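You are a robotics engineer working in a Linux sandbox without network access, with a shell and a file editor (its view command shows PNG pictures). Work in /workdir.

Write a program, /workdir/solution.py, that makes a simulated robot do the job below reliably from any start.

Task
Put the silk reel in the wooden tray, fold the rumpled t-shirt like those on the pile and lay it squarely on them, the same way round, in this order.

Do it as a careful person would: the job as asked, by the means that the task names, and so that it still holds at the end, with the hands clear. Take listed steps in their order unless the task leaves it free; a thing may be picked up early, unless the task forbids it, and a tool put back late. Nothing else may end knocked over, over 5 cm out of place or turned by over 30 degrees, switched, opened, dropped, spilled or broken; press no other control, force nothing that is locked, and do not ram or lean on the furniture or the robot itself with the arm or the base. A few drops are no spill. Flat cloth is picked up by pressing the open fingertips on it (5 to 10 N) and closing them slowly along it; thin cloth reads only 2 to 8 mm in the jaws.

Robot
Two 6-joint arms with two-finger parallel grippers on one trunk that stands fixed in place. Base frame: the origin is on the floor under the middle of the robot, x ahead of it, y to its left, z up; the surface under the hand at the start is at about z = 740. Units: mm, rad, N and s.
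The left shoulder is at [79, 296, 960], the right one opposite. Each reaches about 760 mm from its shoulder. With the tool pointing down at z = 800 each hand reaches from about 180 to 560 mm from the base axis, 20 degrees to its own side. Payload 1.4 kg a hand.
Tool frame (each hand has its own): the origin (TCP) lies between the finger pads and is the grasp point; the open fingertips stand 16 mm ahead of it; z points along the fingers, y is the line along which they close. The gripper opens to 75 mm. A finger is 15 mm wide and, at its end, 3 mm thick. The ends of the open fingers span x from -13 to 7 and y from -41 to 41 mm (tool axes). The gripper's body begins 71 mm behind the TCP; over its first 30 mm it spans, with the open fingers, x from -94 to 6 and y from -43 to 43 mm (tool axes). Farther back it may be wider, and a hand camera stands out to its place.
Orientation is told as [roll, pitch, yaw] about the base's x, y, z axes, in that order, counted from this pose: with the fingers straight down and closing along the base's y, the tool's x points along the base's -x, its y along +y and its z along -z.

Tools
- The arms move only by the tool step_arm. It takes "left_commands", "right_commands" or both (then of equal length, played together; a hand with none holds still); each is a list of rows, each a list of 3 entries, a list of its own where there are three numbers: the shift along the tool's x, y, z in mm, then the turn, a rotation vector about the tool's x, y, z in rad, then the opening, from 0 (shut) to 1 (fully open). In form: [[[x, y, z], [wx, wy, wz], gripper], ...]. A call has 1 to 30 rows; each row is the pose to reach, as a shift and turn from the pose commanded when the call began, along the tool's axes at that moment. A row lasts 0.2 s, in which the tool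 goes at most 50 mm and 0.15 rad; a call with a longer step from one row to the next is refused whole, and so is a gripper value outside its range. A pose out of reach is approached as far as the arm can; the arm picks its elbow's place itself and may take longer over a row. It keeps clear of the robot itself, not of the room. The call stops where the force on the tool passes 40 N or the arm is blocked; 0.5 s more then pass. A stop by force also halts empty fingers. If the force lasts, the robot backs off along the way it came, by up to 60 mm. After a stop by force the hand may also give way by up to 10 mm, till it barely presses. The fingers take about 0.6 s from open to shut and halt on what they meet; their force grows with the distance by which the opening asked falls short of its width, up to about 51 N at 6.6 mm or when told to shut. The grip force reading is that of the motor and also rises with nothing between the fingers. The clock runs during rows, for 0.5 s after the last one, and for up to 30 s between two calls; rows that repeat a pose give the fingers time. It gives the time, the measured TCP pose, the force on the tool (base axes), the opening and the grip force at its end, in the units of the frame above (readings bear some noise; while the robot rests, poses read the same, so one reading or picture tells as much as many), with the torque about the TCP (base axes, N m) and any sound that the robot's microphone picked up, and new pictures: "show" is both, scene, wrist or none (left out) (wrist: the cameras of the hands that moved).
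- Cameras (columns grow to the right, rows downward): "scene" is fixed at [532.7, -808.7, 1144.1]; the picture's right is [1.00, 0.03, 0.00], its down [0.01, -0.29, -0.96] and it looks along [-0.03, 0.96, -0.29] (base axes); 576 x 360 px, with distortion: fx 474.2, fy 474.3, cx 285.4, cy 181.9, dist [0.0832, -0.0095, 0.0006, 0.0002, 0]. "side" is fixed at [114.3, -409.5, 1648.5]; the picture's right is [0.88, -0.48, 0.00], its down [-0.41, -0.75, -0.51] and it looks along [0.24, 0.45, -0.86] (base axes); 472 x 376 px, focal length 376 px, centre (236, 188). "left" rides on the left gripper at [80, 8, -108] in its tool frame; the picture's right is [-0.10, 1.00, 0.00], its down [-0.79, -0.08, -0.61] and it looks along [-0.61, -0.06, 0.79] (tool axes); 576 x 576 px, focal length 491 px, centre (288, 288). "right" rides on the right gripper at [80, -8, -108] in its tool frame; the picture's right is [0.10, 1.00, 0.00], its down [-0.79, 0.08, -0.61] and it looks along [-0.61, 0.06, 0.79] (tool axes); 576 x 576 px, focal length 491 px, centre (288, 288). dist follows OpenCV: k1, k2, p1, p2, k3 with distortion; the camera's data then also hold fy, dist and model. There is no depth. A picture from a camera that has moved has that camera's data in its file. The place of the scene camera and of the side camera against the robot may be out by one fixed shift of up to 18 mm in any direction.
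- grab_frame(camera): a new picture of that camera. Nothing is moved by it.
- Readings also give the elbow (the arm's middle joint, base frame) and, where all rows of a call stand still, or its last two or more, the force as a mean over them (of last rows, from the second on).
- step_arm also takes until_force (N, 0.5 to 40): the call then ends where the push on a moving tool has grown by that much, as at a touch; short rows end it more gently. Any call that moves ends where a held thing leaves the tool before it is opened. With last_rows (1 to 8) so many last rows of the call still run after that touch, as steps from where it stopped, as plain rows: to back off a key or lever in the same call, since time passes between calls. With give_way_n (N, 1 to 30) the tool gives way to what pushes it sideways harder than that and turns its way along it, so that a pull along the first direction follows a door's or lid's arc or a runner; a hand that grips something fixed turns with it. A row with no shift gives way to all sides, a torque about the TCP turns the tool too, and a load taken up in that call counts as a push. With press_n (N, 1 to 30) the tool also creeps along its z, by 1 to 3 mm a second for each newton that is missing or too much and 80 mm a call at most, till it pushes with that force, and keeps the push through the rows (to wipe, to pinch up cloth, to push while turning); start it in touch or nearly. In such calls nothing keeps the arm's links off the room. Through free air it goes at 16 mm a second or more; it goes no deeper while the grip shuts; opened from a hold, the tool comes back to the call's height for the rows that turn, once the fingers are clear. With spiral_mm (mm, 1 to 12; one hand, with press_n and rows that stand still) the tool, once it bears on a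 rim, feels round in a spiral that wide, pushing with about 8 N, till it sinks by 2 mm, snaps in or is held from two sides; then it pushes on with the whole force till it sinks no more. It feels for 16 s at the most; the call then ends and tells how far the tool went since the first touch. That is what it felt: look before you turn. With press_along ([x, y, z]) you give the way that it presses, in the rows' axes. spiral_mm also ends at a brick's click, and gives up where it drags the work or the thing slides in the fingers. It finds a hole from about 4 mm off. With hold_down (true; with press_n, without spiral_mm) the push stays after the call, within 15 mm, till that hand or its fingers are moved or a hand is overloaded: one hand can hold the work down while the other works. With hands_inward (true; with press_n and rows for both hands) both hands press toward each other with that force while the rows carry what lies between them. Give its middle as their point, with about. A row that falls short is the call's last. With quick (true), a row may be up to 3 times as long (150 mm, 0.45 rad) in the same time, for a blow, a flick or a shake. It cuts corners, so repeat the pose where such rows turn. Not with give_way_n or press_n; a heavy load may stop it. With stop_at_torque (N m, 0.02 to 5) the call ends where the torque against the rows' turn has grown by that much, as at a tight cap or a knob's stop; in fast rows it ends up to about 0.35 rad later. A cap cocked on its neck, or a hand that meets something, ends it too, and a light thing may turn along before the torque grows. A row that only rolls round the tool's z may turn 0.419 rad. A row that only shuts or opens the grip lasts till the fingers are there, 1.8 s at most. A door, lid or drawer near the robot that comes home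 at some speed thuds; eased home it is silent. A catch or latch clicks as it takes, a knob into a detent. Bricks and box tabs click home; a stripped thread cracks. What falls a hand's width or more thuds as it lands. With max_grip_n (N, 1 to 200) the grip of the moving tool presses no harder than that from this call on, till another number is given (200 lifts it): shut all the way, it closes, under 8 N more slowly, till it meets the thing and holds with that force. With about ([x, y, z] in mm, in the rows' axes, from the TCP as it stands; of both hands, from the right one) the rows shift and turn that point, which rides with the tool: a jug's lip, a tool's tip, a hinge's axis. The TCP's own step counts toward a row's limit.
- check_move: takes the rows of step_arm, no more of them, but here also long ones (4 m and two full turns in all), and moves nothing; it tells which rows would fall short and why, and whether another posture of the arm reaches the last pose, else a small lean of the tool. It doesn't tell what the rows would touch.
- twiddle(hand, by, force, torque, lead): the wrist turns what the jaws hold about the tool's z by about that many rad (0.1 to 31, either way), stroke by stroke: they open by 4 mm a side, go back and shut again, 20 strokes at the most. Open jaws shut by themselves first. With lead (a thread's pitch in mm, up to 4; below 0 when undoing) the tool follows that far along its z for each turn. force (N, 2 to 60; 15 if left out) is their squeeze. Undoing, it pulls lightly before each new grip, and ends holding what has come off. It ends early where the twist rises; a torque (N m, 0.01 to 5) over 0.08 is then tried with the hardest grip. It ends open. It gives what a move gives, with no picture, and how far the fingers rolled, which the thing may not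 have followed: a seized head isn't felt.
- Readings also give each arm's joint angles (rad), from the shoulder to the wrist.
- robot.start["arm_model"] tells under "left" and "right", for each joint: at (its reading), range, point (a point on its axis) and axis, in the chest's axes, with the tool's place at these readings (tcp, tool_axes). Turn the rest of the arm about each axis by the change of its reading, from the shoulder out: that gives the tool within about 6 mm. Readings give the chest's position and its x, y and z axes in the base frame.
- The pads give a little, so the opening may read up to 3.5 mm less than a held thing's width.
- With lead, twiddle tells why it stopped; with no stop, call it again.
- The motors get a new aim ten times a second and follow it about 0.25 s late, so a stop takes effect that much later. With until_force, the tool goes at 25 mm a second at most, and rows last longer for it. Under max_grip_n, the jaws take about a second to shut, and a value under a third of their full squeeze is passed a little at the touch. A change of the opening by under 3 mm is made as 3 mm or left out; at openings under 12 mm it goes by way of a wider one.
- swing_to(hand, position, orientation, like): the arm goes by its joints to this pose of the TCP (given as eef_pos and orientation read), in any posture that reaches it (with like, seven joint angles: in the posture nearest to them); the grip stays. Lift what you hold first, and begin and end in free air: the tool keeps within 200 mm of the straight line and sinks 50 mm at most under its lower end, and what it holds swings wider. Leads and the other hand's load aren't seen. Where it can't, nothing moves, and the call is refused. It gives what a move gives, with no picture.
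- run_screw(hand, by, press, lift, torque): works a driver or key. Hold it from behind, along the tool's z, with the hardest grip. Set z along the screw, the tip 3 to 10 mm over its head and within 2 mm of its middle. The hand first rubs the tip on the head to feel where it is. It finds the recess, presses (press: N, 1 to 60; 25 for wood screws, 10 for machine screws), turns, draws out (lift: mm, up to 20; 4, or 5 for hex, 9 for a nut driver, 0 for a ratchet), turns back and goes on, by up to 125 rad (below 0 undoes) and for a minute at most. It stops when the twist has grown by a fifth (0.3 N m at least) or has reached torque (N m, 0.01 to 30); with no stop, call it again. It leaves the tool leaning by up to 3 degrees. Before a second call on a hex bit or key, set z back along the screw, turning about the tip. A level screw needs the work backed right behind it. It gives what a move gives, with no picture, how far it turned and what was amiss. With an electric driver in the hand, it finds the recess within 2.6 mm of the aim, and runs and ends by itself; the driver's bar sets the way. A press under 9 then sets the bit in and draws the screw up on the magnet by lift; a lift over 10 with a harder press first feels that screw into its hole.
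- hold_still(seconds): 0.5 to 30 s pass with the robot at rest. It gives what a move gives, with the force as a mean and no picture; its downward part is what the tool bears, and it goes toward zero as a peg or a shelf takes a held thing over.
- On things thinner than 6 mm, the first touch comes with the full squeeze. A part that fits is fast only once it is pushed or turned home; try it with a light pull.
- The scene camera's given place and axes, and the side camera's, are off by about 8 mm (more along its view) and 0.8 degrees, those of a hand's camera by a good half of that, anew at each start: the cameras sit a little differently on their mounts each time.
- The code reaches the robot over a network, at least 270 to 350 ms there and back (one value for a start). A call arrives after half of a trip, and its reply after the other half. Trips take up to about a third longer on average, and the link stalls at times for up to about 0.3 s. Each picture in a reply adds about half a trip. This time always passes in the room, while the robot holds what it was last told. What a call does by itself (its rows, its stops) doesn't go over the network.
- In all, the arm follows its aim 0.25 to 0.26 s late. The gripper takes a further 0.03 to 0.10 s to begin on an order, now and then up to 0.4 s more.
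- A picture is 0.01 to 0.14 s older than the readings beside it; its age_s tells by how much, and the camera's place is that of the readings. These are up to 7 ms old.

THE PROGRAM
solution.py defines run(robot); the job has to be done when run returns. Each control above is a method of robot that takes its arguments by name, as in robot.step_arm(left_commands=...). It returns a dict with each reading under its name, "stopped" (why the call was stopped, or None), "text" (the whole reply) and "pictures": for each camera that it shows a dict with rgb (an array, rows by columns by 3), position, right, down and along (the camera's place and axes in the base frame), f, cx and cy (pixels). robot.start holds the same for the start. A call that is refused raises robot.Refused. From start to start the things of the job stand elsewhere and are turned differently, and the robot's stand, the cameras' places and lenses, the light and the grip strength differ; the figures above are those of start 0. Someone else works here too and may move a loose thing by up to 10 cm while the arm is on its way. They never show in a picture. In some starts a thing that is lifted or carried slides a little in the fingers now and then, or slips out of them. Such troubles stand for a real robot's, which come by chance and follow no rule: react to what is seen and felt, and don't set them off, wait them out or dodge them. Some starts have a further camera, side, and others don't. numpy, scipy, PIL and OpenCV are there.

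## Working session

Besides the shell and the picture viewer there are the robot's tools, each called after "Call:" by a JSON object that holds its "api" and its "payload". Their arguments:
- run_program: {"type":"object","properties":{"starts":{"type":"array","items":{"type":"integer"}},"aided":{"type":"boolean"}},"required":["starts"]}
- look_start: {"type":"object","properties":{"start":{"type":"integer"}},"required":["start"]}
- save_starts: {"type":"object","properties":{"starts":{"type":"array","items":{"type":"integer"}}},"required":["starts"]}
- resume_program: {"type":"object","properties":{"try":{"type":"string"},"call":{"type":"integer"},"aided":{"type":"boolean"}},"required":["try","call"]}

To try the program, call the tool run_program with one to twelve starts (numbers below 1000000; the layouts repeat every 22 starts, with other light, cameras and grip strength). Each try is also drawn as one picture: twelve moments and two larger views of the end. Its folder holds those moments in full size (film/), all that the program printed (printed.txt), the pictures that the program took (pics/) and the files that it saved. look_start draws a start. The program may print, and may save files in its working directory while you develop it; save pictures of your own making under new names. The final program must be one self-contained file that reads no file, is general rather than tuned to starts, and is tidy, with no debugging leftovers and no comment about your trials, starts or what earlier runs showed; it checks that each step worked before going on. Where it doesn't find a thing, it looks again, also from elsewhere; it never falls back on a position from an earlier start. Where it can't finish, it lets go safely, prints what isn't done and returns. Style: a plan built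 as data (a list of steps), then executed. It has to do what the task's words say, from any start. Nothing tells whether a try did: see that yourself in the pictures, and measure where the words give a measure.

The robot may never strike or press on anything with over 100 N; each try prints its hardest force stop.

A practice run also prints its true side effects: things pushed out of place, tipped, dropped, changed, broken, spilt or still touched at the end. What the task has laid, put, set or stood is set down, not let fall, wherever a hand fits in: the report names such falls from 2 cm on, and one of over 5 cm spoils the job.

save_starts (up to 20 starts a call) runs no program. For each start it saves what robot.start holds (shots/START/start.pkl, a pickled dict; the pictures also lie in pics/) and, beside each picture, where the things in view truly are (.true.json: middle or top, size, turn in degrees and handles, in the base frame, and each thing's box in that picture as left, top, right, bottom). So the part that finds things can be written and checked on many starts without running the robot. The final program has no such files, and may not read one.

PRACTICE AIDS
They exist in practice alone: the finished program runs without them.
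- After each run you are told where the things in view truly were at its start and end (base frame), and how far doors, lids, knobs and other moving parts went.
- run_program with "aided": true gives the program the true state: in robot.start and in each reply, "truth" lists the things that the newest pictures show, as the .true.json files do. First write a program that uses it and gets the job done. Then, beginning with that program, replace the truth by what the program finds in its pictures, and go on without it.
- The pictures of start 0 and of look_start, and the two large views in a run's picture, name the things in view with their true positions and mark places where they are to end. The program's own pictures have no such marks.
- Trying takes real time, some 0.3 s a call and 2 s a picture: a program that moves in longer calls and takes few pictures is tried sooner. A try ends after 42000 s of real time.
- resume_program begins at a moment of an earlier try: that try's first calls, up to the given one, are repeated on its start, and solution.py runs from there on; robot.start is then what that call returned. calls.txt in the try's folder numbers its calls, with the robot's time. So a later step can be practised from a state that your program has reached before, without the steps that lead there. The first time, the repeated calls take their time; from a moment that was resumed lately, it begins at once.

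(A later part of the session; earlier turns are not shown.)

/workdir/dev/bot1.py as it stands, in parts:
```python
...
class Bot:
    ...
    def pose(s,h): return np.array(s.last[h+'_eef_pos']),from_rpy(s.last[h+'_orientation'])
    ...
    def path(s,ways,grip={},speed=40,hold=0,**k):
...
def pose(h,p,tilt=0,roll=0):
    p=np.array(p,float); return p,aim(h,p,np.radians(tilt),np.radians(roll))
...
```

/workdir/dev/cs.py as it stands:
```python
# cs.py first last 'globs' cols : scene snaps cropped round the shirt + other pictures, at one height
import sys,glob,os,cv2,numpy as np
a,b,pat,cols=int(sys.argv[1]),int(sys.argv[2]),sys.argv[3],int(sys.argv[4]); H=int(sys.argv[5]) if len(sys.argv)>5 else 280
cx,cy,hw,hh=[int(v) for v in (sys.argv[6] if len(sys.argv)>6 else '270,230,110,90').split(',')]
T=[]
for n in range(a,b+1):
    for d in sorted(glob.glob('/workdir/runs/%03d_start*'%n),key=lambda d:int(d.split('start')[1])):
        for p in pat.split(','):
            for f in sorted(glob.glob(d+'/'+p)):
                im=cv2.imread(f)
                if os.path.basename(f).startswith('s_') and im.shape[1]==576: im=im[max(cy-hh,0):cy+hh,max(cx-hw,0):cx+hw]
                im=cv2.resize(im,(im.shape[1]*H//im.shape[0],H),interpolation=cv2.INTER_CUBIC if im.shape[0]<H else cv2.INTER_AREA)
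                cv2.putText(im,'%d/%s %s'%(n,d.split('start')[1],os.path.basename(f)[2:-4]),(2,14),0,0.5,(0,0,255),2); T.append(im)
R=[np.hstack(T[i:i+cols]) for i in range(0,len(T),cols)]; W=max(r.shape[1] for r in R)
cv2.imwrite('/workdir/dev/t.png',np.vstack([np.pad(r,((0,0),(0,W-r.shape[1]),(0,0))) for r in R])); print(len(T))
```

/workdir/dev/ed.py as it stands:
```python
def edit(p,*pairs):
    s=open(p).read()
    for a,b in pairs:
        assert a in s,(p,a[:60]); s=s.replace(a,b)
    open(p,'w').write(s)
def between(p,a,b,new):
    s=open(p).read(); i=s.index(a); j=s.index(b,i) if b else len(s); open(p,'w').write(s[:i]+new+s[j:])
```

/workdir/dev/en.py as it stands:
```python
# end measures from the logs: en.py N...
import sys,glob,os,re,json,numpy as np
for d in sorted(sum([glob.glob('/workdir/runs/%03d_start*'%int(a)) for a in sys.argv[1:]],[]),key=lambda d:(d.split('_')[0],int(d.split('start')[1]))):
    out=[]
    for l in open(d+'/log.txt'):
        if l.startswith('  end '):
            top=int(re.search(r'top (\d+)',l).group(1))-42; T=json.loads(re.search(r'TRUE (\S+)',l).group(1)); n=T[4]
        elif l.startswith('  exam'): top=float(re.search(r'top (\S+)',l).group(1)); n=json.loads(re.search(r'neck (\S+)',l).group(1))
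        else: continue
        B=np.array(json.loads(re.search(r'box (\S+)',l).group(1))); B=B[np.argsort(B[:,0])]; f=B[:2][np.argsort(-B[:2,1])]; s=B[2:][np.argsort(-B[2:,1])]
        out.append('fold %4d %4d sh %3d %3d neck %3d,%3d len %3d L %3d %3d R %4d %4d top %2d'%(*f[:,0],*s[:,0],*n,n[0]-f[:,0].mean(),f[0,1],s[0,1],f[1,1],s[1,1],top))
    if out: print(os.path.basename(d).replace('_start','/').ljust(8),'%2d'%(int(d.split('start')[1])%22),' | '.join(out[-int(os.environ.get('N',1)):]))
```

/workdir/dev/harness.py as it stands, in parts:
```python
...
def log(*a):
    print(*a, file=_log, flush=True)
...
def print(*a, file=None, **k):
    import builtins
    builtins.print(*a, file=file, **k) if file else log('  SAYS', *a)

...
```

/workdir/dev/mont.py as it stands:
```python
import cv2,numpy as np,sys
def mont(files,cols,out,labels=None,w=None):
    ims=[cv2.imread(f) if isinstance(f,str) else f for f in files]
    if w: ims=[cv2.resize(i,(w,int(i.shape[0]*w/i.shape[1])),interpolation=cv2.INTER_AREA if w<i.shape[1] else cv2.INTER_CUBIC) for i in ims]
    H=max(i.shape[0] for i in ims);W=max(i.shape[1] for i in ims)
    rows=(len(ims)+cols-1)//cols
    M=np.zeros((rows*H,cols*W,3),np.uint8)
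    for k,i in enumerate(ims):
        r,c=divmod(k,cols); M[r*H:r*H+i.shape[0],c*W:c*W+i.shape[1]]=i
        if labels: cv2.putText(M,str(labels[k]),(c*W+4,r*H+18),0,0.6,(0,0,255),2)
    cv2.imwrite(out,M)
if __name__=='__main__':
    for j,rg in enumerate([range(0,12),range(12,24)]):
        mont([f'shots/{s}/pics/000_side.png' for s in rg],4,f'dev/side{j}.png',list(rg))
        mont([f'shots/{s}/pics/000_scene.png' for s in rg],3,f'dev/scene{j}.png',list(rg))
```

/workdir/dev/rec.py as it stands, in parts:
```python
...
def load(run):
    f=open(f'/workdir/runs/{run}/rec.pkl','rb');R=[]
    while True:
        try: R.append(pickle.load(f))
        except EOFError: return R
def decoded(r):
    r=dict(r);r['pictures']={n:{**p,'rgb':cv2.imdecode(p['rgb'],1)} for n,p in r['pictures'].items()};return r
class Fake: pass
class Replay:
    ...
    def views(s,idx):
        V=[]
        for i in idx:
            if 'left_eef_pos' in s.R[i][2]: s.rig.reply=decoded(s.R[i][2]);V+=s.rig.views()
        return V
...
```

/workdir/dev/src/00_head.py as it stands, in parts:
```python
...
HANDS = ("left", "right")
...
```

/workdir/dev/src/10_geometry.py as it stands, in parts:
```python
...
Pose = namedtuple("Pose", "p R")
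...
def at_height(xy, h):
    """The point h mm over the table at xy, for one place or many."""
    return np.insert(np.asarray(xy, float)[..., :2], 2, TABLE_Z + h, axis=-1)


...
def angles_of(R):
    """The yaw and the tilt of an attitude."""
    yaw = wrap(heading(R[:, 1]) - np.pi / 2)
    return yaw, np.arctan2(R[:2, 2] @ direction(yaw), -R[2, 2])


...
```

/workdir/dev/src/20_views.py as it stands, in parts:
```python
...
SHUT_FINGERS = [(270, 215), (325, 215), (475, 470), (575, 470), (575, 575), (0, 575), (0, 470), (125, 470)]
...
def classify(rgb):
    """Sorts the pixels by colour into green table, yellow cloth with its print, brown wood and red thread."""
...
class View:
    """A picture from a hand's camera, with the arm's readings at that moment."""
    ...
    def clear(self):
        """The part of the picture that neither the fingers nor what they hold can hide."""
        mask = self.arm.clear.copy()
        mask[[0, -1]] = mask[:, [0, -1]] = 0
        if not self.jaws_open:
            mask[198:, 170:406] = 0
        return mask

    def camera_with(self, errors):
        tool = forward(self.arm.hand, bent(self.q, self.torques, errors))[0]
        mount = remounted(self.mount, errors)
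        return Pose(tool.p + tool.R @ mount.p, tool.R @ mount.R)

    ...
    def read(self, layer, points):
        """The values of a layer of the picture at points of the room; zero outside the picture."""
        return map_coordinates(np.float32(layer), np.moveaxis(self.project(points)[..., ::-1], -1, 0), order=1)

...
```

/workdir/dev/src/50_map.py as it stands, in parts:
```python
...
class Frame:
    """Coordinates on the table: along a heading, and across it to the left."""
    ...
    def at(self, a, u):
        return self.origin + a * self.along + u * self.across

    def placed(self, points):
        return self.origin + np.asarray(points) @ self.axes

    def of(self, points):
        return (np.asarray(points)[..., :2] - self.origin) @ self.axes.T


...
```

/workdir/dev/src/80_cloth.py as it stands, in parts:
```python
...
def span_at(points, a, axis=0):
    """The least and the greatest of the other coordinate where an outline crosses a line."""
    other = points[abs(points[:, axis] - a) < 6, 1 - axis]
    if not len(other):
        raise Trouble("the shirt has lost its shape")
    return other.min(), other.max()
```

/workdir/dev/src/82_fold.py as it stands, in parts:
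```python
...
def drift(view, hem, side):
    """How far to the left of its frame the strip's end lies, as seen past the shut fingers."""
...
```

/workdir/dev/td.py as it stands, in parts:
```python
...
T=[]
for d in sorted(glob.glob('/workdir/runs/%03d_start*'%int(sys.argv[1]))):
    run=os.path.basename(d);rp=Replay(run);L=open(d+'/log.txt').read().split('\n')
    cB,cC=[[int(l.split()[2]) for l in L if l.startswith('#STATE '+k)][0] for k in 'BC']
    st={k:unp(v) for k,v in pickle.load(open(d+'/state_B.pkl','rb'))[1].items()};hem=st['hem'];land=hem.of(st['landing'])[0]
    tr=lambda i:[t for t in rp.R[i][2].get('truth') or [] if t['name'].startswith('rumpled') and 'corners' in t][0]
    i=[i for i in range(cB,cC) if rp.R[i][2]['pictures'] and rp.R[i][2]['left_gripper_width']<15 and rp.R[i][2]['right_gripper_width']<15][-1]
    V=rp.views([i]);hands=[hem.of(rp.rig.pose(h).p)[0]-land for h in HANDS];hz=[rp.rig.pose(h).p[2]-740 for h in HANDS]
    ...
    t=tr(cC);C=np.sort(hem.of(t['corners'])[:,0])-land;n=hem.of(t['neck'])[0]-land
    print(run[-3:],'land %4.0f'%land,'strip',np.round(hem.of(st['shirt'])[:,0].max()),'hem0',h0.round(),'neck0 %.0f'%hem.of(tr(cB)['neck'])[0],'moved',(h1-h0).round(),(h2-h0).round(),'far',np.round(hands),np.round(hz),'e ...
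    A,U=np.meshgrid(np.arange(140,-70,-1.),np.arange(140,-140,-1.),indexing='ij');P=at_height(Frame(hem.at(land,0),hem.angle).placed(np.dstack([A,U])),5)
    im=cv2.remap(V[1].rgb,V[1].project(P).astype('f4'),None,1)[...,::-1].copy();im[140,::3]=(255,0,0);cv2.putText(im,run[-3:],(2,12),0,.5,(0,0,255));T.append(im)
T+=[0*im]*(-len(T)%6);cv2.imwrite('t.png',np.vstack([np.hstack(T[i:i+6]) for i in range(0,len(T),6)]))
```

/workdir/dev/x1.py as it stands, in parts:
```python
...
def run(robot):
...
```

```bash
cd /workdir/dev; python3 en.py 104; python3 ln.py 104 | cut -c1-102; grep "SAYS\|FAILED\|Trace" ../runs/104*/log.txt; python3 cs.py 104 104 'e_*_D.jpg,e_*_E.jpg' 6 300
```

```text
104/242   0 fold -103 -118 sh 100 100 neck 106,-16 len 216 L  94  86 R  -89  -88 top 29
104/247   5 fold -108 -113 sh  93  97 neck 104,  7 len 214 L  85 102 R -100  -78 top 30
104/249   7 fold -104 -120 sh  77  87 neck  95,  8 len 207 L  98 105 R -100  -89 top 32
104/251   9 fold  -96 -123 sh  90  89 neck  99,  0 len 208 L 101  98 R  -93  -95 top 29
104/252  10 fold -120 -117 sh  82  92 neck  98,  5 len 216 L  75  90 R -103  -72 top 28
104/253  11 fold -103 -119 sh 106  91 neck 107, 17 len 218 L 101  87 R  -97  -97 top 32
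104/255  13 fold -104 -113 sh  91  87 neck  95,-14 len 203 L  89  84 R -106 -106 top 39
104/257  15 fold -121 -107 sh 102  41 neck  66,  8 len 180 L  79  94 R -106 -109 top 42
104/259  17 fold -110 -105 sh  75  96 neck  95, 11 len 202 L  95 107 R -103  -87 top 32
104/261  19 fold -103  -89 sh 102  84 neck  87,  6 len 183 L 106  78 R  -76  -91 top 43
104/262  20 fold -100 -125 sh  87  88 neck  90, -4 len 202 L  96  94 R -101 -102 top 32
104/263  21 fold  -98 -114 sh  77  79 neck  73, -2 len 179 L  94  81 R  -90  -85 top 43
104/242  neck 221 sh 210 hem 163 161 w 186 179 top 37 | neck 202 sh 203 hem 162 132 w 183 159 top 42 
104/247  neck 224 sh 216 hem 174 145 w 184 194 top 44 | neck 204 sh 202 hem 169 117 w 186 166 top 46 
104/249  neck 180 sh 198 hem 189 184 w 193 180 top 57 | neck 195 sh 184 hem 183 164 w 198 188 top 44 
104/251  neck 209 sh 196 hem 177 171 w 197 183 top 42 | neck 202 sh 192 hem 176 164 w 196 188 top 45 
104/252  neck 226 sh 212 hem 176 171 w 174 176 top 40 | neck 212 sh 200 hem 171 155 w 177 163 top 41 
104/253  neck 223 sh 209 hem 187 166 w 198 186 top 35 | neck 208 sh 200 hem 179 152 w 199 186 top 46 
104/255  neck 214 sh 204 hem 174 160 w 197 185 top 36 | neck 201 sh 194 hem 169 150 w 196 191 top 47 
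104/257  neck 180 sh 210 hem 176 162 w 186 186 top 46 | neck 175 sh 176 hem  63 131 w 181 212 top 58 
104/259  neck 213 sh 201 hem 173 180 w 196 178 top 35 | neck 194 sh 187 hem 170 158 w 197 186 top 46 
104/261  neck 213 sh 204 hem 164 176 w 198 189 top 40 | neck 183 sh 190 hem 153  68 w 183 170 top 43 
104/262  neck 219 sh 201 hem 176 175 w 196 205 top 39 | neck 197 sh 190 hem 169 165 w 194 190 top 41 
104/263  neck 199 sh 188 hem 178 191 w 177 191 top 39 | neck 178 sh 183 hem 162 174 w 176 164 top 44 
../runs/104_start255/log.txt:  SAYS Could not put the silk reel in the tray: the right hand is empty.
../runs/104_start257/log.txt:  SAYS Did not manage to smooth it.
../runs/104_start257/log.txt:  FAILED
../runs/104_start261/log.txt:  SAYS Did not manage to lay it on the pile.
../runs/104_start261/log.txt:  SAYS Could not lay it on the pile: the shirt is not to be seen.
../runs/104_start261/log.txt:  SAYS Could not lay it on the pile: the shirt is not to be seen.
../runs/104_start261/log.txt:  FAILED
../runs/104_start263/log.txt:  SAYS Could not put the silk reel in the tray: the right hand is empty.
23
```

View /workdir/dev/t.png

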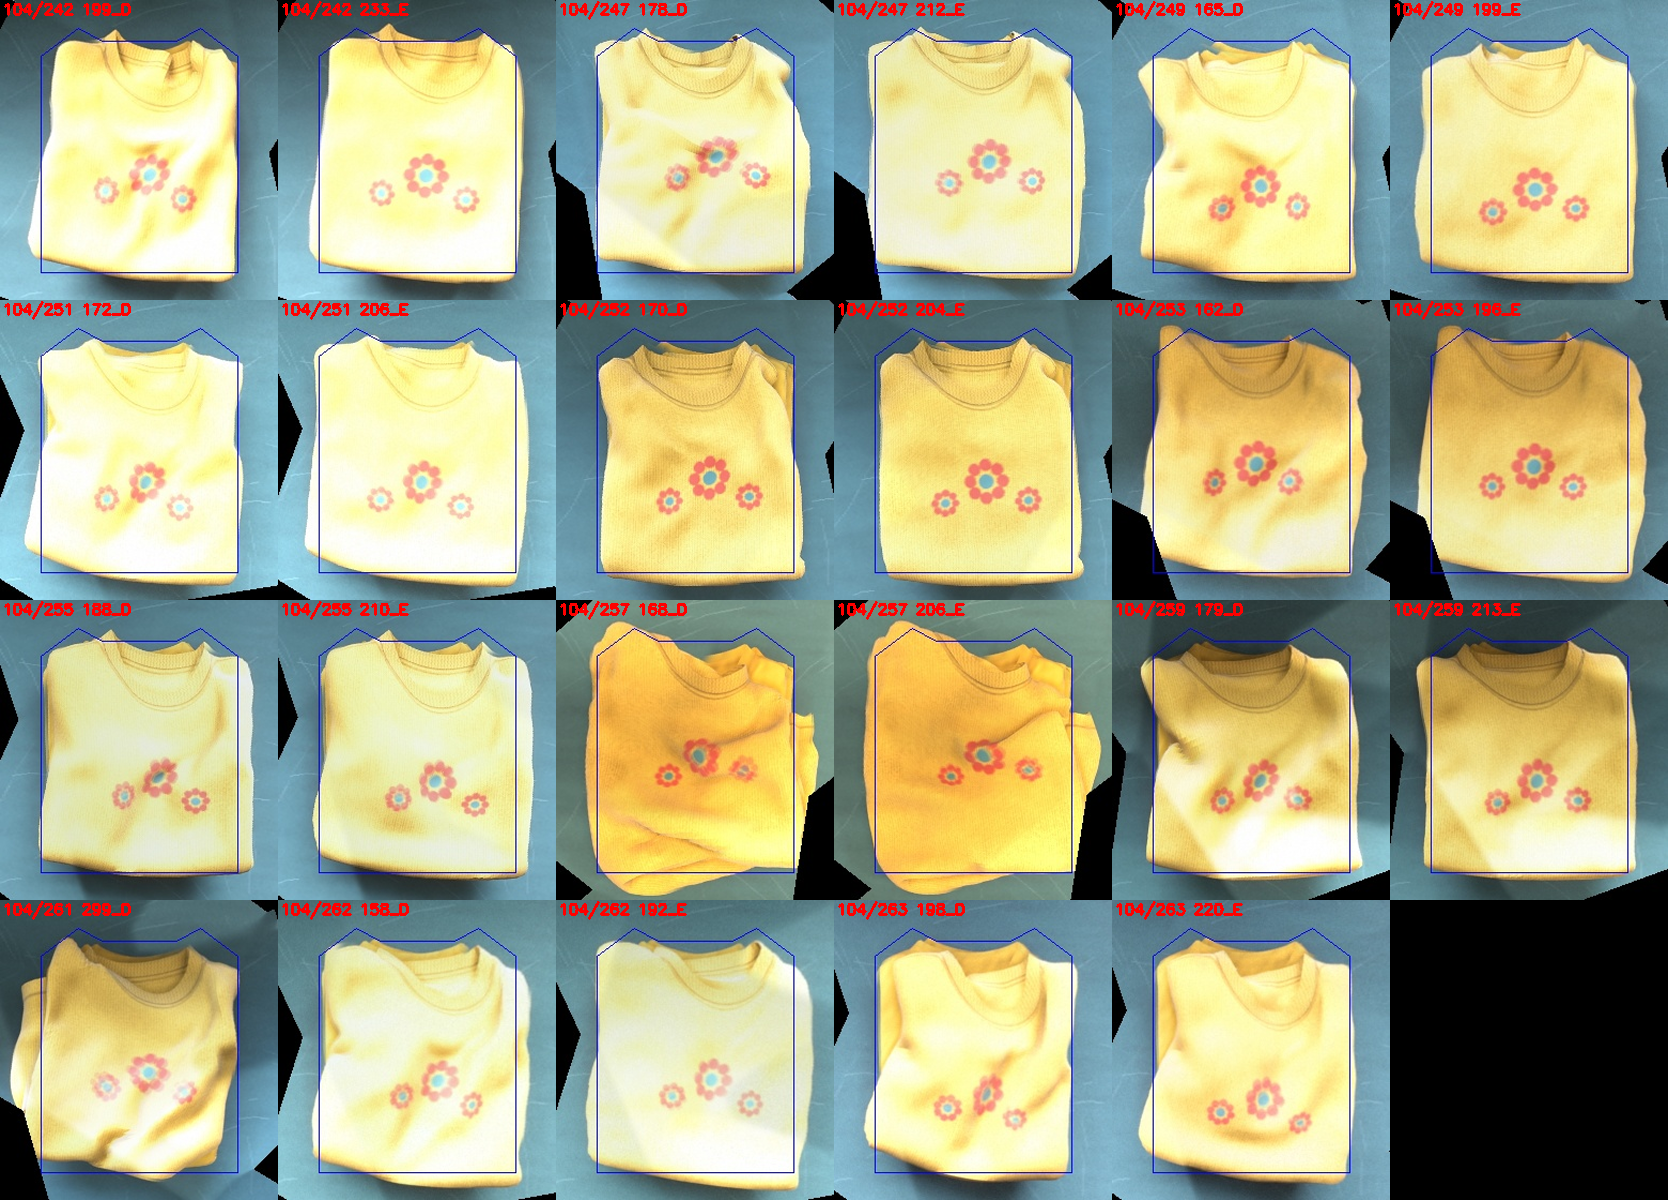

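```bash
cd /workdir/dev; for s in 257 261 263; do echo $s; sed -n '/^C t/,/^E t/p' ../runs/104_start$s/log.txt | grep "pinch\|hold\|spread\|fit\|left the" | head -9; done; for d in ../runs/104* ../runs/097*; do echo -n "${d: -3} "; sed -n '/^D t/,/^E t/p' $d/log.txt | grep "pinch\|hold" | grep -o "w[0-9.]*" | tr '\n' ' '; echo; done | column -c 160; for s in 249 255 263; do echo $s; sed -n '/^R t/,/^A t/p' ../runs/104_start$s/log.txt | grep -v "^#\|seen\|  tray"; done; python3 - <<'E'
import cv2,glob,numpy as np
T=[]
for s in (257,261,249):
    for p in ('o_*_c.jpg','p_*_Dl.jpg','p_*_Dr.jpg'):
        im=cv2.imread(sorted(glob.glob(f'/workdir/runs/104_start{s}/'+p))[0]);T.append(cv2.resize(im,(300,300)))
cv2.imwrite('t.png',np.vstack([np.hstack(T[i:i+3]) for i in (0,3,6)]))
E
```

```text
257
  pinch l-0 r-6 l off[5,-3,-2] ang[-120,2,1] w3.0 r off[-5,2,-2] ang[61,3,2] w4.8
  hold l off[3,1,-3] ang[-118,18,21] w3.0 r off[-4,1,-2] ang[57,16,8] w4.4
  hold l off[5,-6,6] ang[-27,38,16] w3.0 r off[-4,3,3] ang[-39,-6,28] w4.4
  fit 4 [111,18] miss 11.1
  pinch l-4 r+0 l off[16,-11,2] ang[57,7,-5] w7.4 r off[-7,8,2] ang[48,35,3] w8.5
  hold l off[2,-2,-2] ang[61,16,-20] w6.7 r off[-6,2,-7] ang[60,38,5] w8.1
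  spread ('left', 'right') l off[-4,-7,4] ang[-4,42,-30] w6.7 r off[-4,8,-2] ang[-3,22,2] w7.8
261
  pinch l-2 r-4 l off[5,-4,0] ang[-123,1,2] w3.6 r off[-7,2,-2] ang[59,4,2] w4.3
  hold l off[1,-1,-1] ang[-120,-1,9] w2.5 r off[-4,1,-2] ang[55,3,3] w4.0
  hold l off[7,-2,4] ang[-27,10,-24] w2.5 r off[-4,2,0] ang[-39,-6,36] w3.6
  fit 2 [89,-19] miss 10.6
  pinch l-2 r+2 l off[22,-10,1] ang[59,0,-5] w7.9 r off[-8,7,1] ang[54,43,2] w6.5
  pinch r-18 r off[-9,9,1] ang[55,41,2] w6.8
  hold l off[-4,-1,-5] ang[57,23,-19] w7.6 r off[-6,1,-7] ang[56,39,7] w6.5
  spread ('left', 'right') l off[-2,-1,2] ang[0,26,-13] w7.6 r off[-1,2,-1] ang[-7,24,9] w6.1
263
  pinch l-4 r-4 l off[6,-8,-4] ang[-137,-2,2] w2.9 r off[-7,3,-1] ang[44,3,2] w4.8
  hold l off[2,-2,-3] ang[-133,2,8] w2.9 r off[-3,3,0] ang[43,2,2] w4.3
  hold l off[2,-3,1] ang[-38,17,-9] w2.9 r off[0,5,5] ang[-48,-14,21] w4.3
  fit 2 [108,4] miss 4.5
  pinch l+2 r-4 l off[21,-11,1] ang[53,-16,-6] w8.6 r off[-6,12,3] ang[34,20,2] w8.6
  hold l off[5,-9,1] ang[47,25,-27] w8.2 r off[-13,8,0] ang[40,28,25] w8.4
  spread ['left'] l off[-13,-6,-2] ang[-6,64,-62] w7.7 r off[0,10,-2] ang[-4,24,3] w7.9
  spread ['right'] l off[-1,1,0] ang[-4,54,-47] w49.9 r off[1,5,-1] ang[-7,24,-2] w7.9
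249
R t 24.4
   silk reel [530,-244] 0  true [533,-244,761]
  carry left to [273,392] [-49,58,26]
  hold l off[-2,3,-10] ang[-49,55,0] w30.6
  hold l off[0,0,0] ang[58,26,0] w30.6
39 step_arm real 3 t 64.3 w 30.6 75.0 stopped in row 8 (left hand): the force on the tool changed by as much as was asked; the commanded pose now lies on the row's line, as far along as the tool got {'stopped in row 8 (left hand)': "the force on the tool changed by as much as was asked; the commanded pose now lies on the row's line, as far along as the tool got"}
43 step_arm real 2 t 68.2 w 30.6 75.0 stopped in row 3 (left hand): the force on the tool changed by as much as was asked; the commanded pose now lies on the row's line, as far along as the tool got {'stopped in row 3 (left hand)': "the force on the tool changed by as much as was asked; the commanded pose now lies on the row's line, as far along as the tool got"}
   silk reel [292,416] 45 lying true [281,416,761]
A t 97.4
255
R t 26.0
   silk reel [568,-333] 0  true [580,-335,761]
  carry right to [350,220] [-4,61,34]
  hold r off[-2,1,-3] ang[-4,34,0] w0.0
  SAYS Could not put the silk reel in the tray: the right hand is empty.
   silk reel [600,-392] 0  true [614,-395,761]
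  carry right to [350,219] [-10,61,26]
  hold r off[-2,1,-6] ang[-10,25,0] w30.8
  hold r off[-6,-2,-1] ang[62,30,0] w30.8
58 step_arm real 2 t 91.9 w 75.0 30.8 stopped in row 2 (right hand): the force on the tool changed by as much as was asked; the commanded pose now lies on the row's line, as far along as the tool got {'stopped in row 2 (right hand)': "the force on the tool changed by as much as was asked; the commanded pose now lies on the row's line, as far along as the tool got"}
   silk reel [354,217] 0  true [360,221,766]
A t 125.6
263
R t 25.6
   silk reel [583,-370] 0  true [589,-356,761]
  carry right to [400,100] [-8,50,17]
  hold r off[-1,1,-5] ang[-8,17,0] w0.0
  SAYS Could not put the silk reel in the tray: the right hand is empty.
   silk reel [514,-397] 0  true [520,-385,761]
  carry right to [400,100] [-12,50,17]
  hold r off[-1,0,-1] ang[-12,17,0] w31.9
  hold r off[-4,1,-1] ang[50,17,0] w31.9
   silk reel [399,98] 0  true [390,106,761]
  carry left to [443,306] [-31,1,17]
  hold l off[-2,1,-1] ang[-31,17,0] w31.9
  hold l off[-3,2,0] ang[1,17,0] w31.7
   silk reel [447,306] 0  true [426,320,766]
A t 147.4bash: column: command not found
```

View /workdir/dev/t.png

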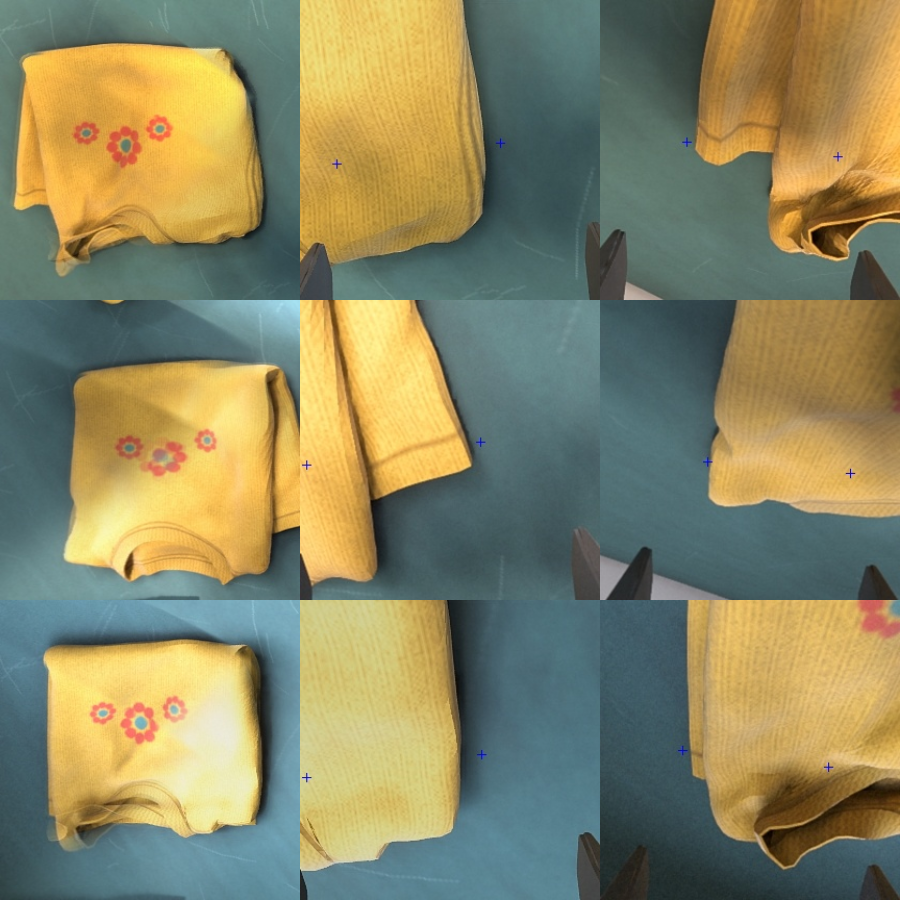

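```bash
cd /workdir/dev; python3 - <<'E'
from ed import edit
s=open('td.py').read()
a=s.index("    print(run[-3:]"); b=s.index("    A,U=")
s=s[:a]+"""    du=(hem.of(tr(i)['own_corners'][:2])[:,1]-hem.of(tr(cB)['own_corners'][:2])[:,1]).round();sides=span_at(hem.of(st['shirt']),45);dr=[int(l.split()[1]) for l in L if l.startswith('  drift')][-1]
    print(run[-3:],'land %4.0f'%land,'true drift',du,'seen',dr,'sides',np.round(sides),'hands u',[int(hem.of(v.camera_with(v.arm.errors).p)[1]) for v in V],'end du',(hem.of(t['own_corners'][:2])[:,1]-hem.of(tr(cB)['own_corners'][:2])[:,1]).round(),'neck du %.0f z %.0f'%(hem.of(t['neck'])[1]-hem.of(tr(cB)['neck'])[1],t['neck'][2]-740))
"""+s[b:]
s=s.replace("im[140,::3]=(255,0,0);","im[140,::3]=(255,0,0);im[::3,int(140-sides[0]-dr)]=(0,0,255);im[::3,int(140-sides[1]-dr)]=(0,0,255);")
open('td.py','w').write(s)
E
python3 td.py 97; python3 td.py 104
```

```text
220 land  222 true drift [ 9. 11.] seen -2 sides [-86.  86.] hands u [-96, 89] end du [ 9. 14.] neck du 2 z 2
221 land  242 true drift [-4.  5.] seen -3 sides [-93.  96.] hands u [-88, 83] end du [-21.   4.] neck du 17 z 2
222 land  228 true drift [-5. -8.] seen -13 sides [-88.  85.] hands u [-101, 81] end du [-4. -0.] neck du -23 z 2
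223 land  237 true drift [13. 17.] seen 15 sides [-91.  93.] hands u [-114, 90] end du [13. 13.] neck du 19 z 2
228 land  229 true drift [24. -4.] seen -12 sides [-85.  89.] hands u [-96, 79] end du [31. -3.] neck du -10 z 2
233 land  168 true drift [20. 20.] seen 12 sides [-91.  92.] hands u [-98, 90] end du [16. 20.] neck du 20 z 2
234 land  225 true drift [ 2. -3.] seen -14 sides [-83.  87.] hands u [-89, 99] end du [ 3. -2.] neck du -11 z 2
236 land  206 true drift [16. 15.] seen 6 sides [-92.  92.] hands u [-112, 90] end du [16. 19.] neck du 10 z 2
237 land  223 true drift [20. 19.] seen 2 sides [-91.  90.] hands u [-116, 90] end du [19. 17.] neck du -13 z 2
238 land  223 true drift [24. 23.] seen 10 sides [-89.  92.] hands u [-116, 78] end du [20. 24.] neck du 13 z 2
239 land  225 true drift [-6. -5.] seen -16 sides [-85.  90.] hands u [-101, 83] end du [-15. -13.] neck du -17 z 2
241 land  199 true drift [15. 23.] seen 10 sides [-82.  85.] hands u [-96, 81] end du [15. 29.] neck du 8 z 2
242 land  227 true drift [4. 5.] seen 10 sides [-87.  87.] hands u [-103, 84] end du [-2.  0.] neck du 3 z 2
247 land  227 true drift [17. 20.] seen 12 sides [-92.  90.] hands u [-90, 87] end du [ 6. 12.] neck du -16 z 5
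249 land  213 true drift [3. 2.] seen 1 sides [-95.  93.] hands u [-97, 82] end du [2. 0.] neck du 11 z 34
251 land  227 true drift [6. 8.] seen 2 sides [-91.  93.] hands u [-98, 82] end du [ 5. 13.] neck du 13 z 2
252 land  230 true drift [9. 5.] seen 10 sides [-87.  87.] hands u [-82, 82] end du [6. 3.] neck du 8 z 2
253 land  217 true drift [7. 8.] seen -5 sides [-97.  96.] hands u [-87, 85] end du [4. 7.] neck du -16 z 2
255 land  199 true drift [12. 12.] seen 2 sides [-90.  92.] hands u [-106, 92] end du [10. 13.] neck du 12 z 2
257 land  225 true drift [23. 25.] seen -10 sides [-92.  94.] hands u [-121, 85] end du [28. 25.] neck du 14 z 33
259 land  226 true drift [-5. -2.] seen -12 sides [-90.  91.] hands u [-106, 88] end du [-3. -5.] neck du -28 z 2
261 land  215 true drift [-5. -4.] seen 10 sides [-36.  89.] hands u [-89, 83] end du [-27. -21.] neck du 25 z 2
262 land  202 true drift [2. 0.] seen -5 sides [-91.  90.] hands u [-107, 94] end du [4. 2.] neck du -1 z 2
263 land  221 true drift [3. 6.] seen -9 sides [-79.  84.] hands u [-92, 85] end du [7. 3.] neck du -23 z 2
```

View /workdir/dev/t.png

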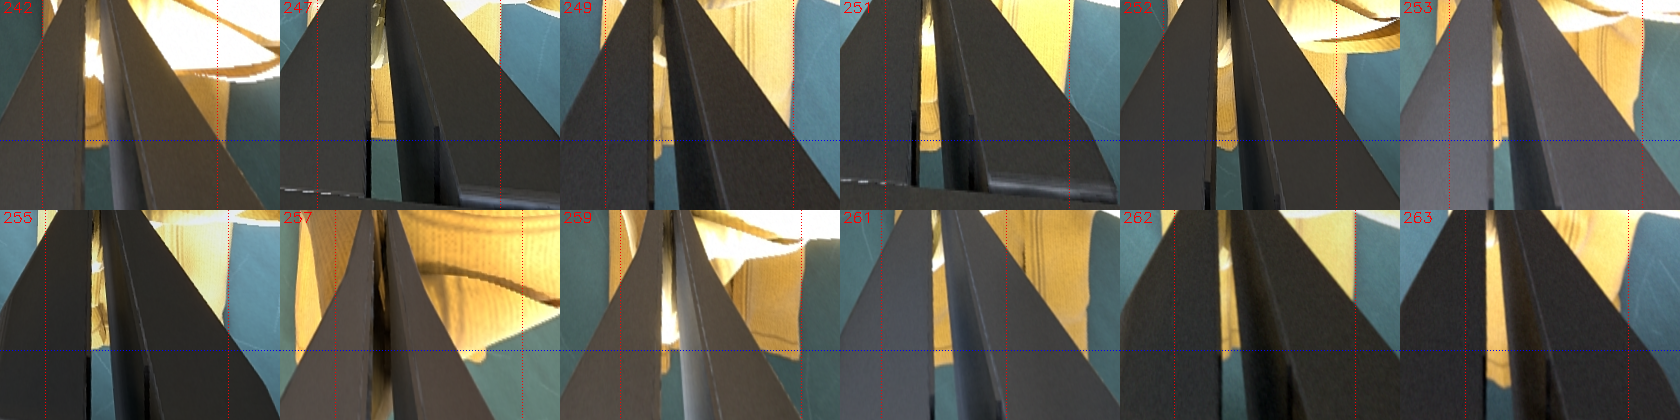

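```bash
cd /workdir/dev; cat > te.py <<'E'
from rec import *
import re
def unp(x): return Frame(*x[1:]) if isinstance(x,tuple) and x[0]=='F' else x
T=[]
for d in sorted(sum([glob.glob('/workdir/runs/%03d_start*'%int(a)) for a in sys.argv[1:]],[])):
    if not os.path.exists(d+'/rec.pkl') or not os.path.exists(d+'/state_C.pkl') or not os.path.exists(d+'/state_B.pkl'): continue
    run=os.path.basename(d);rp=Replay(run);L=open(d+'/log.txt').read().split('\n')
    cB,cC=[[int(l.split()[2]) for l in L if l.startswith('#STATE '+k)][0] for k in 'BC']
    st={k:unp(v) for k,v in pickle.load(open(d+'/state_B.pkl','rb'))[1].items()};hem=st['hem'];land=hem.of(st['landing'])[0]
    tr=lambda i:[t for t in rp.R[i][2].get('truth') or [] if t['name'].startswith('rumpled') and 'corners' in t][0]
    i=[i for i in range(cB,cC) if rp.R[i][2]['pictures'] and rp.R[i][2].get('left_gripper_width',99)<15 and rp.R[i][2]['right_gripper_width']<15][-1]
    view=rp.views([i])[1];P=hem.of(st['shirt']);sides=np.median([span_at(P,a) for a in range(25,150,20)],axis=0);F=Frame(hem.at(land,0),hem.angle)
    ang=[np.degrees([angles_of(rp.rig.pose(h).R)[1],np.arcsin(rp.rig.pose(h).R[2,1])]).round() for h in HANDS]
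    du=(hem.of(tr(i)['own_corners'][:2])[:,1]-hem.of(tr(cB)['own_corners'][:2])[:,1]).mean()
    T.append((run,view.rgb,view.K,view.camera.p,view.camera.R,F.origin,F.angle,sides,du,ang))
pickle.dump(T,open('drift.pkl','wb'));print(len(T))
E
python3 te.py 85 86 88 97 104
cat > tg.py <<'E'
from rec import *
T=[]
for run,rgb,K,p,R,o,an,sides,du,ang in pickle.load(open('drift.pkl','rb')):
    view=View.__new__(View);view.rgb,view.K,view.camera,view.colours=rgb,K,Pose(p,R),classify(rgb);hem=Frame(o,an);side=sides[0]
    past_fingers = cv2.fillPoly(np.ones(view.rgb.shape[:2], np.uint8), [np.array(SHUT_FINGERS)], 0);shifts = np.arange(-25, 36)
    def seen(layer, u):
        band = hem.placed(np.stack(np.meshgrid(np.arange(10, 115, 3), u + shifts), axis=-1))
        return view.read(layer * past_fingers, at_height(band, 5))
    e = sum(seen(view.colours.cloth, side + gap) * seen(view.colours.table, side - gap) for gap in (3, 6, 10, 15, 20)).mean(axis=1)
    print(run[1:3],run.split('start')[1],'true %.0f best %d score %.2f -> %d'%(du,shifts[e.argmax()],e.max(),drift(view,hem,side)),*ang,end=' | ' if len(T)%2==0 else '\n');T.append((e.max(),run,view))
I=[]
for s,run,v in sorted(T,key=lambda t:t[0])[:6]:
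    im=v.rgb[...,::-1].copy();m=np.uint8(np.dstack([v.colours.table,v.colours.cloth,v.colours.cloth])*255);cv2.polylines(m,[np.array(SHUT_FINGERS)],True,(0,0,255),2);cv2.putText(im,run,(5,30),0,1,(0,0,255),2);I.append(cv2.resize(np.vstack([im,m]),(260,520),interpolation=cv2.INTER_AREA))
b=cv2.imread(glob.glob('/workdir/runs/104_start261/o_*_b.jpg')[0])
cv2.imwrite('t.png',np.hstack(I+[b]))
E
python3 tg.py; echo; python3 - <<'E'
import glob,re,json,numpy as np
S=set()
for f in sorted(glob.glob('/workdir/runs/*/log.txt')):
    if int(f.split('/')[3][:3])<80: continue
    L=[l for l in open(f) if not l.startswith('#')]
    for i,l in enumerate(L):
        if l.startswith('  carry') and 'hold' in L[i+1]:
            r=[x for x in L[:i] if 'silk reel [' in x][-1];p=json.loads(re.search(r'reel (\S+)',r).group(1));h=l.split()[1]
            R=np.hypot(p[0]-60,p[1]-(300 if h=='left' else -300))
            if R>640: S.add((int(R),json.loads(l.split()[4])[2],json.loads(re.search(r'ang(\S+)',L[i+1]).group(1))[1]))
print(sorted(S))
E
```

```text
40
85 185 true 4 best -3 score 2.64 -> -3 [4. 4.] [4. 3.] | 85 44 true 7 best -11 score 2.20 -> -11 [ 3. 10.] [5. 4.]
85 55 true 16 best -1 score 0.47 -> -1 [ 1. 12.] [4. 1.] | 85 57 true 0 best -3 score 2.58 -> -3 [ 2. 11.] [4. 6.]
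85 61 true 8 best -10 score 0.41 -> -10 [12. 25.] [12.  8.] | 86 40 true 8 best -25 score 0.09 -> -25 [20. 23.] [20. 11.]
86 54 true 11 best -1 score 1.54 -> -1 [1. 5.] [4. 6.] | 86 87 true 3 best 0 score 1.61 -> 0 [2. 8.] [2. 3.]
88 200 true 2 best -6 score 2.83 -> -6 [ 4. 18.] [4. 3.] | 88 201 true 15 best 11 score 0.78 -> 11 [21. 24.] [12.  7.]
88 202 true 16 best 11 score 1.51 -> 11 [3. 7.] [6. 4.] | 88 203 true 14 best 8 score 1.37 -> 8 [7. 5.] [-1.  2.]
88 204 true -16 best -14 score 4.44 -> -14 [-2. 16.] [ 6. -6.] | 88 210 true 15 best -25 score 0.00 -> 10 [ 2. 17.] [4. 2.]
88 212 true 10 best -3 score 1.45 -> -3 [3. 8.] [2. 4.] | 88 218 true 8 best 0 score 2.30 -> 0 [ 6. 14.] [3. 4.]
97 220 true 10 best -3 score 2.63 -> -3 [3. 8.] [5. 4.] | 97 221 true 1 best -3 score 0.32 -> -3 [2. 7.] [5. 7.]
97 222 true -6 best -14 score 2.26 -> -14 [ 1. 17.] [2. 4.] | 97 223 true 15 best 16 score 3.05 -> 16 [22. 23.] [12.  6.]
97 228 true 10 best -11 score 0.07 -> -11 [-1. 12.] [6. 7.] | 97 233 true 20 best 15 score 1.63 -> 15 [ 3. 11.] [5. 5.]
97 234 true -0 best -9 score 2.82 -> -9 [3. 4.] [0. 3.] | 97 236 true 16 best 6 score 1.19 -> 6 [ 4. 19.] [5. 8.]
97 237 true 19 best 1 score 0.36 -> 3 [16. 21.] [10.  7.] | 97 238 true 23 best -25 score 0.00 -> 10 [14. 25.] [18. 10.]
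97 239 true -5 best -11 score 1.89 -> -11 [-0. 10.] [4. 4.] | 97 241 true 19 best -25 score 0.00 -> 10 [5. 9.] [-4.  5.]
04 242 true 5 best -24 score 0.05 -> 10 [ 3. 14.] [7. 4.] | 04 247 true 19 best 12 score 1.47 -> 12 [5. 5.] [1. 4.]
04 249 true 3 best -2 score 2.36 -> -2 [ 5. 12.] [4. 3.] | 04 251 true 7 best 3 score 1.73 -> 3 [4. 6.] [2. 3.]
04 252 true 7 best -25 score 0.05 -> 10 [-2.  8.] [3. 6.] | 04 253 true 8 best -5 score 3.01 -> -5 [1. 8.] [5. 4.]
04 255 true 12 best 3 score 2.27 -> 3 [ 5. 14.] [5. 6.] | 04 257 true 24 best -10 score 0.47 -> -10 [18. 21.] [16.  8.]
04 259 true -3 best -12 score 3.62 -> -12 [17. 23.] [13.  9.] | 04 261 true -5 best -17 score 3.43 -> -17 [-1.  9.] [3. 3.]
04 262 true 1 best 0 score 2.78 -> 0 [ 2. 12.] [2. 6.] | 04 263 true 5 best -7 score 1.70 -> -7 [2. 8.] [2. 2.]

[(643, 43, 42), (649, 43, 43), (651, 43, 43), (651, 43, 44), (652, 43, 43), (663, 43, 44), (664, 43, 44), (681, 43, 47), (681, 43, 49), (683, 43, 50), (685, 43, 51), (686, 43, 48), (686, 43, 53), (694, 43, 54), (696, 43, 51), (696, 43, 52), (718, 26, 55)]
```

View /workdir/dev/t.png

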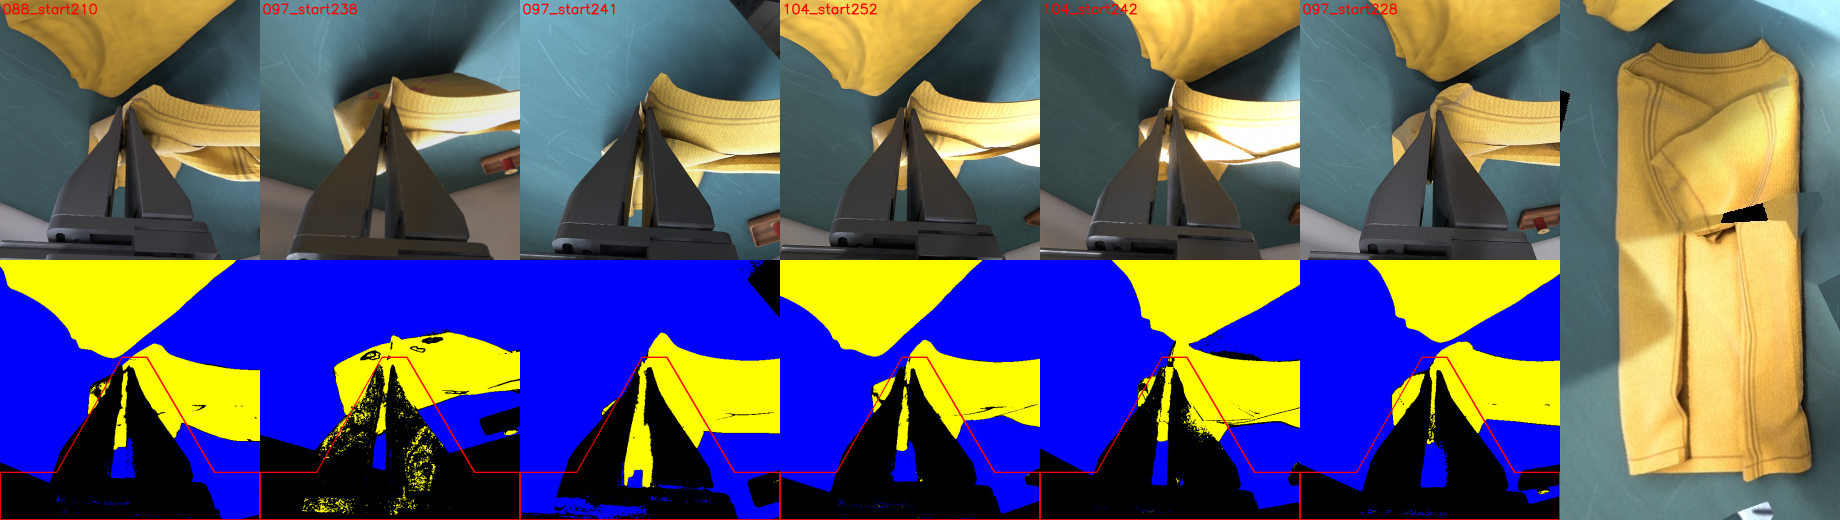

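```bash
cd /workdir/dev; cat > th2.py <<'E'
from rec import *
d='104_start261';rp=Replay(d);L=open('/workdir/runs/'+d+'/log.txt').read().split('\n');cB=[int(l.split()[2]) for l in L if l.startswith('#STATE B')][0]
V=rp.views(range(cB-4,cB+1));I=[]
for v in V[-5:]:
    c=v.colours;m=np.uint8(np.dstack([c.table,c.cloth,c.cloth|c.wood])*255);I.append(cv2.resize(np.vstack([v.rgb[...,::-1],m]),(240,480),interpolation=cv2.INTER_AREA))
    x=cv2.GaussianBlur(v.rgb,(0,0),1.)[(~c.cloth)&(v.rgb[...,0]>180)&(v.clear()>0)].astype(float)+4
    if len(x)>300: print(v.arm.hand,len(x),np.median(x,axis=0),np.percentile(np.log(x[:,0]/x[:,1]),[5,50,95]),np.percentile(np.log(x[:,1]/x[:,2]),[5,50,95]))
cv2.imwrite('t.png',np.hstack(I))
E
python3 th2.py; head -30 tcol3.py
```

```text
left 479 [197. 186. 182.] [-0.01  0.07  0.07] [0.   0.01 0.17]
left 18383 [195. 258. 258.] [-0.3  -0.27 -0.21] [-0.04 -0.    0.  ]
right 2417 [199. 219. 246.] [-0.11 -0.1  -0.03] [-0.15 -0.09 -0.  ]
import pickle,glob,re,sys,numpy as np
exec(''.join(open(f).read() for f in sorted(glob.glob('src/*.py'))))
OUT=pickle.load(open('checks.pkl','rb'))
for d,n,q,m in OUT:
    if (d,n) in [('054_start0',79),('054_start13',79),('054_start17',116)]:
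        print(d,n,len(q))
        for k in sorted({*range(0,len(q),4),len(q)-1}):
            c=[ball_centres(x,q[k,j]) for j,x in enumerate(HANDS)]; P=[forward(x,q[k,j])[0] for j,x in enumerate(HANDS)]
            print('  ',k,*[(p.p-[0,0,740]).astype(int).tolist()+np.degrees(angles_of(p.R)).astype(int).tolist() for p in P],int(ball_gaps(*c,RADII,RADII).min()))
```

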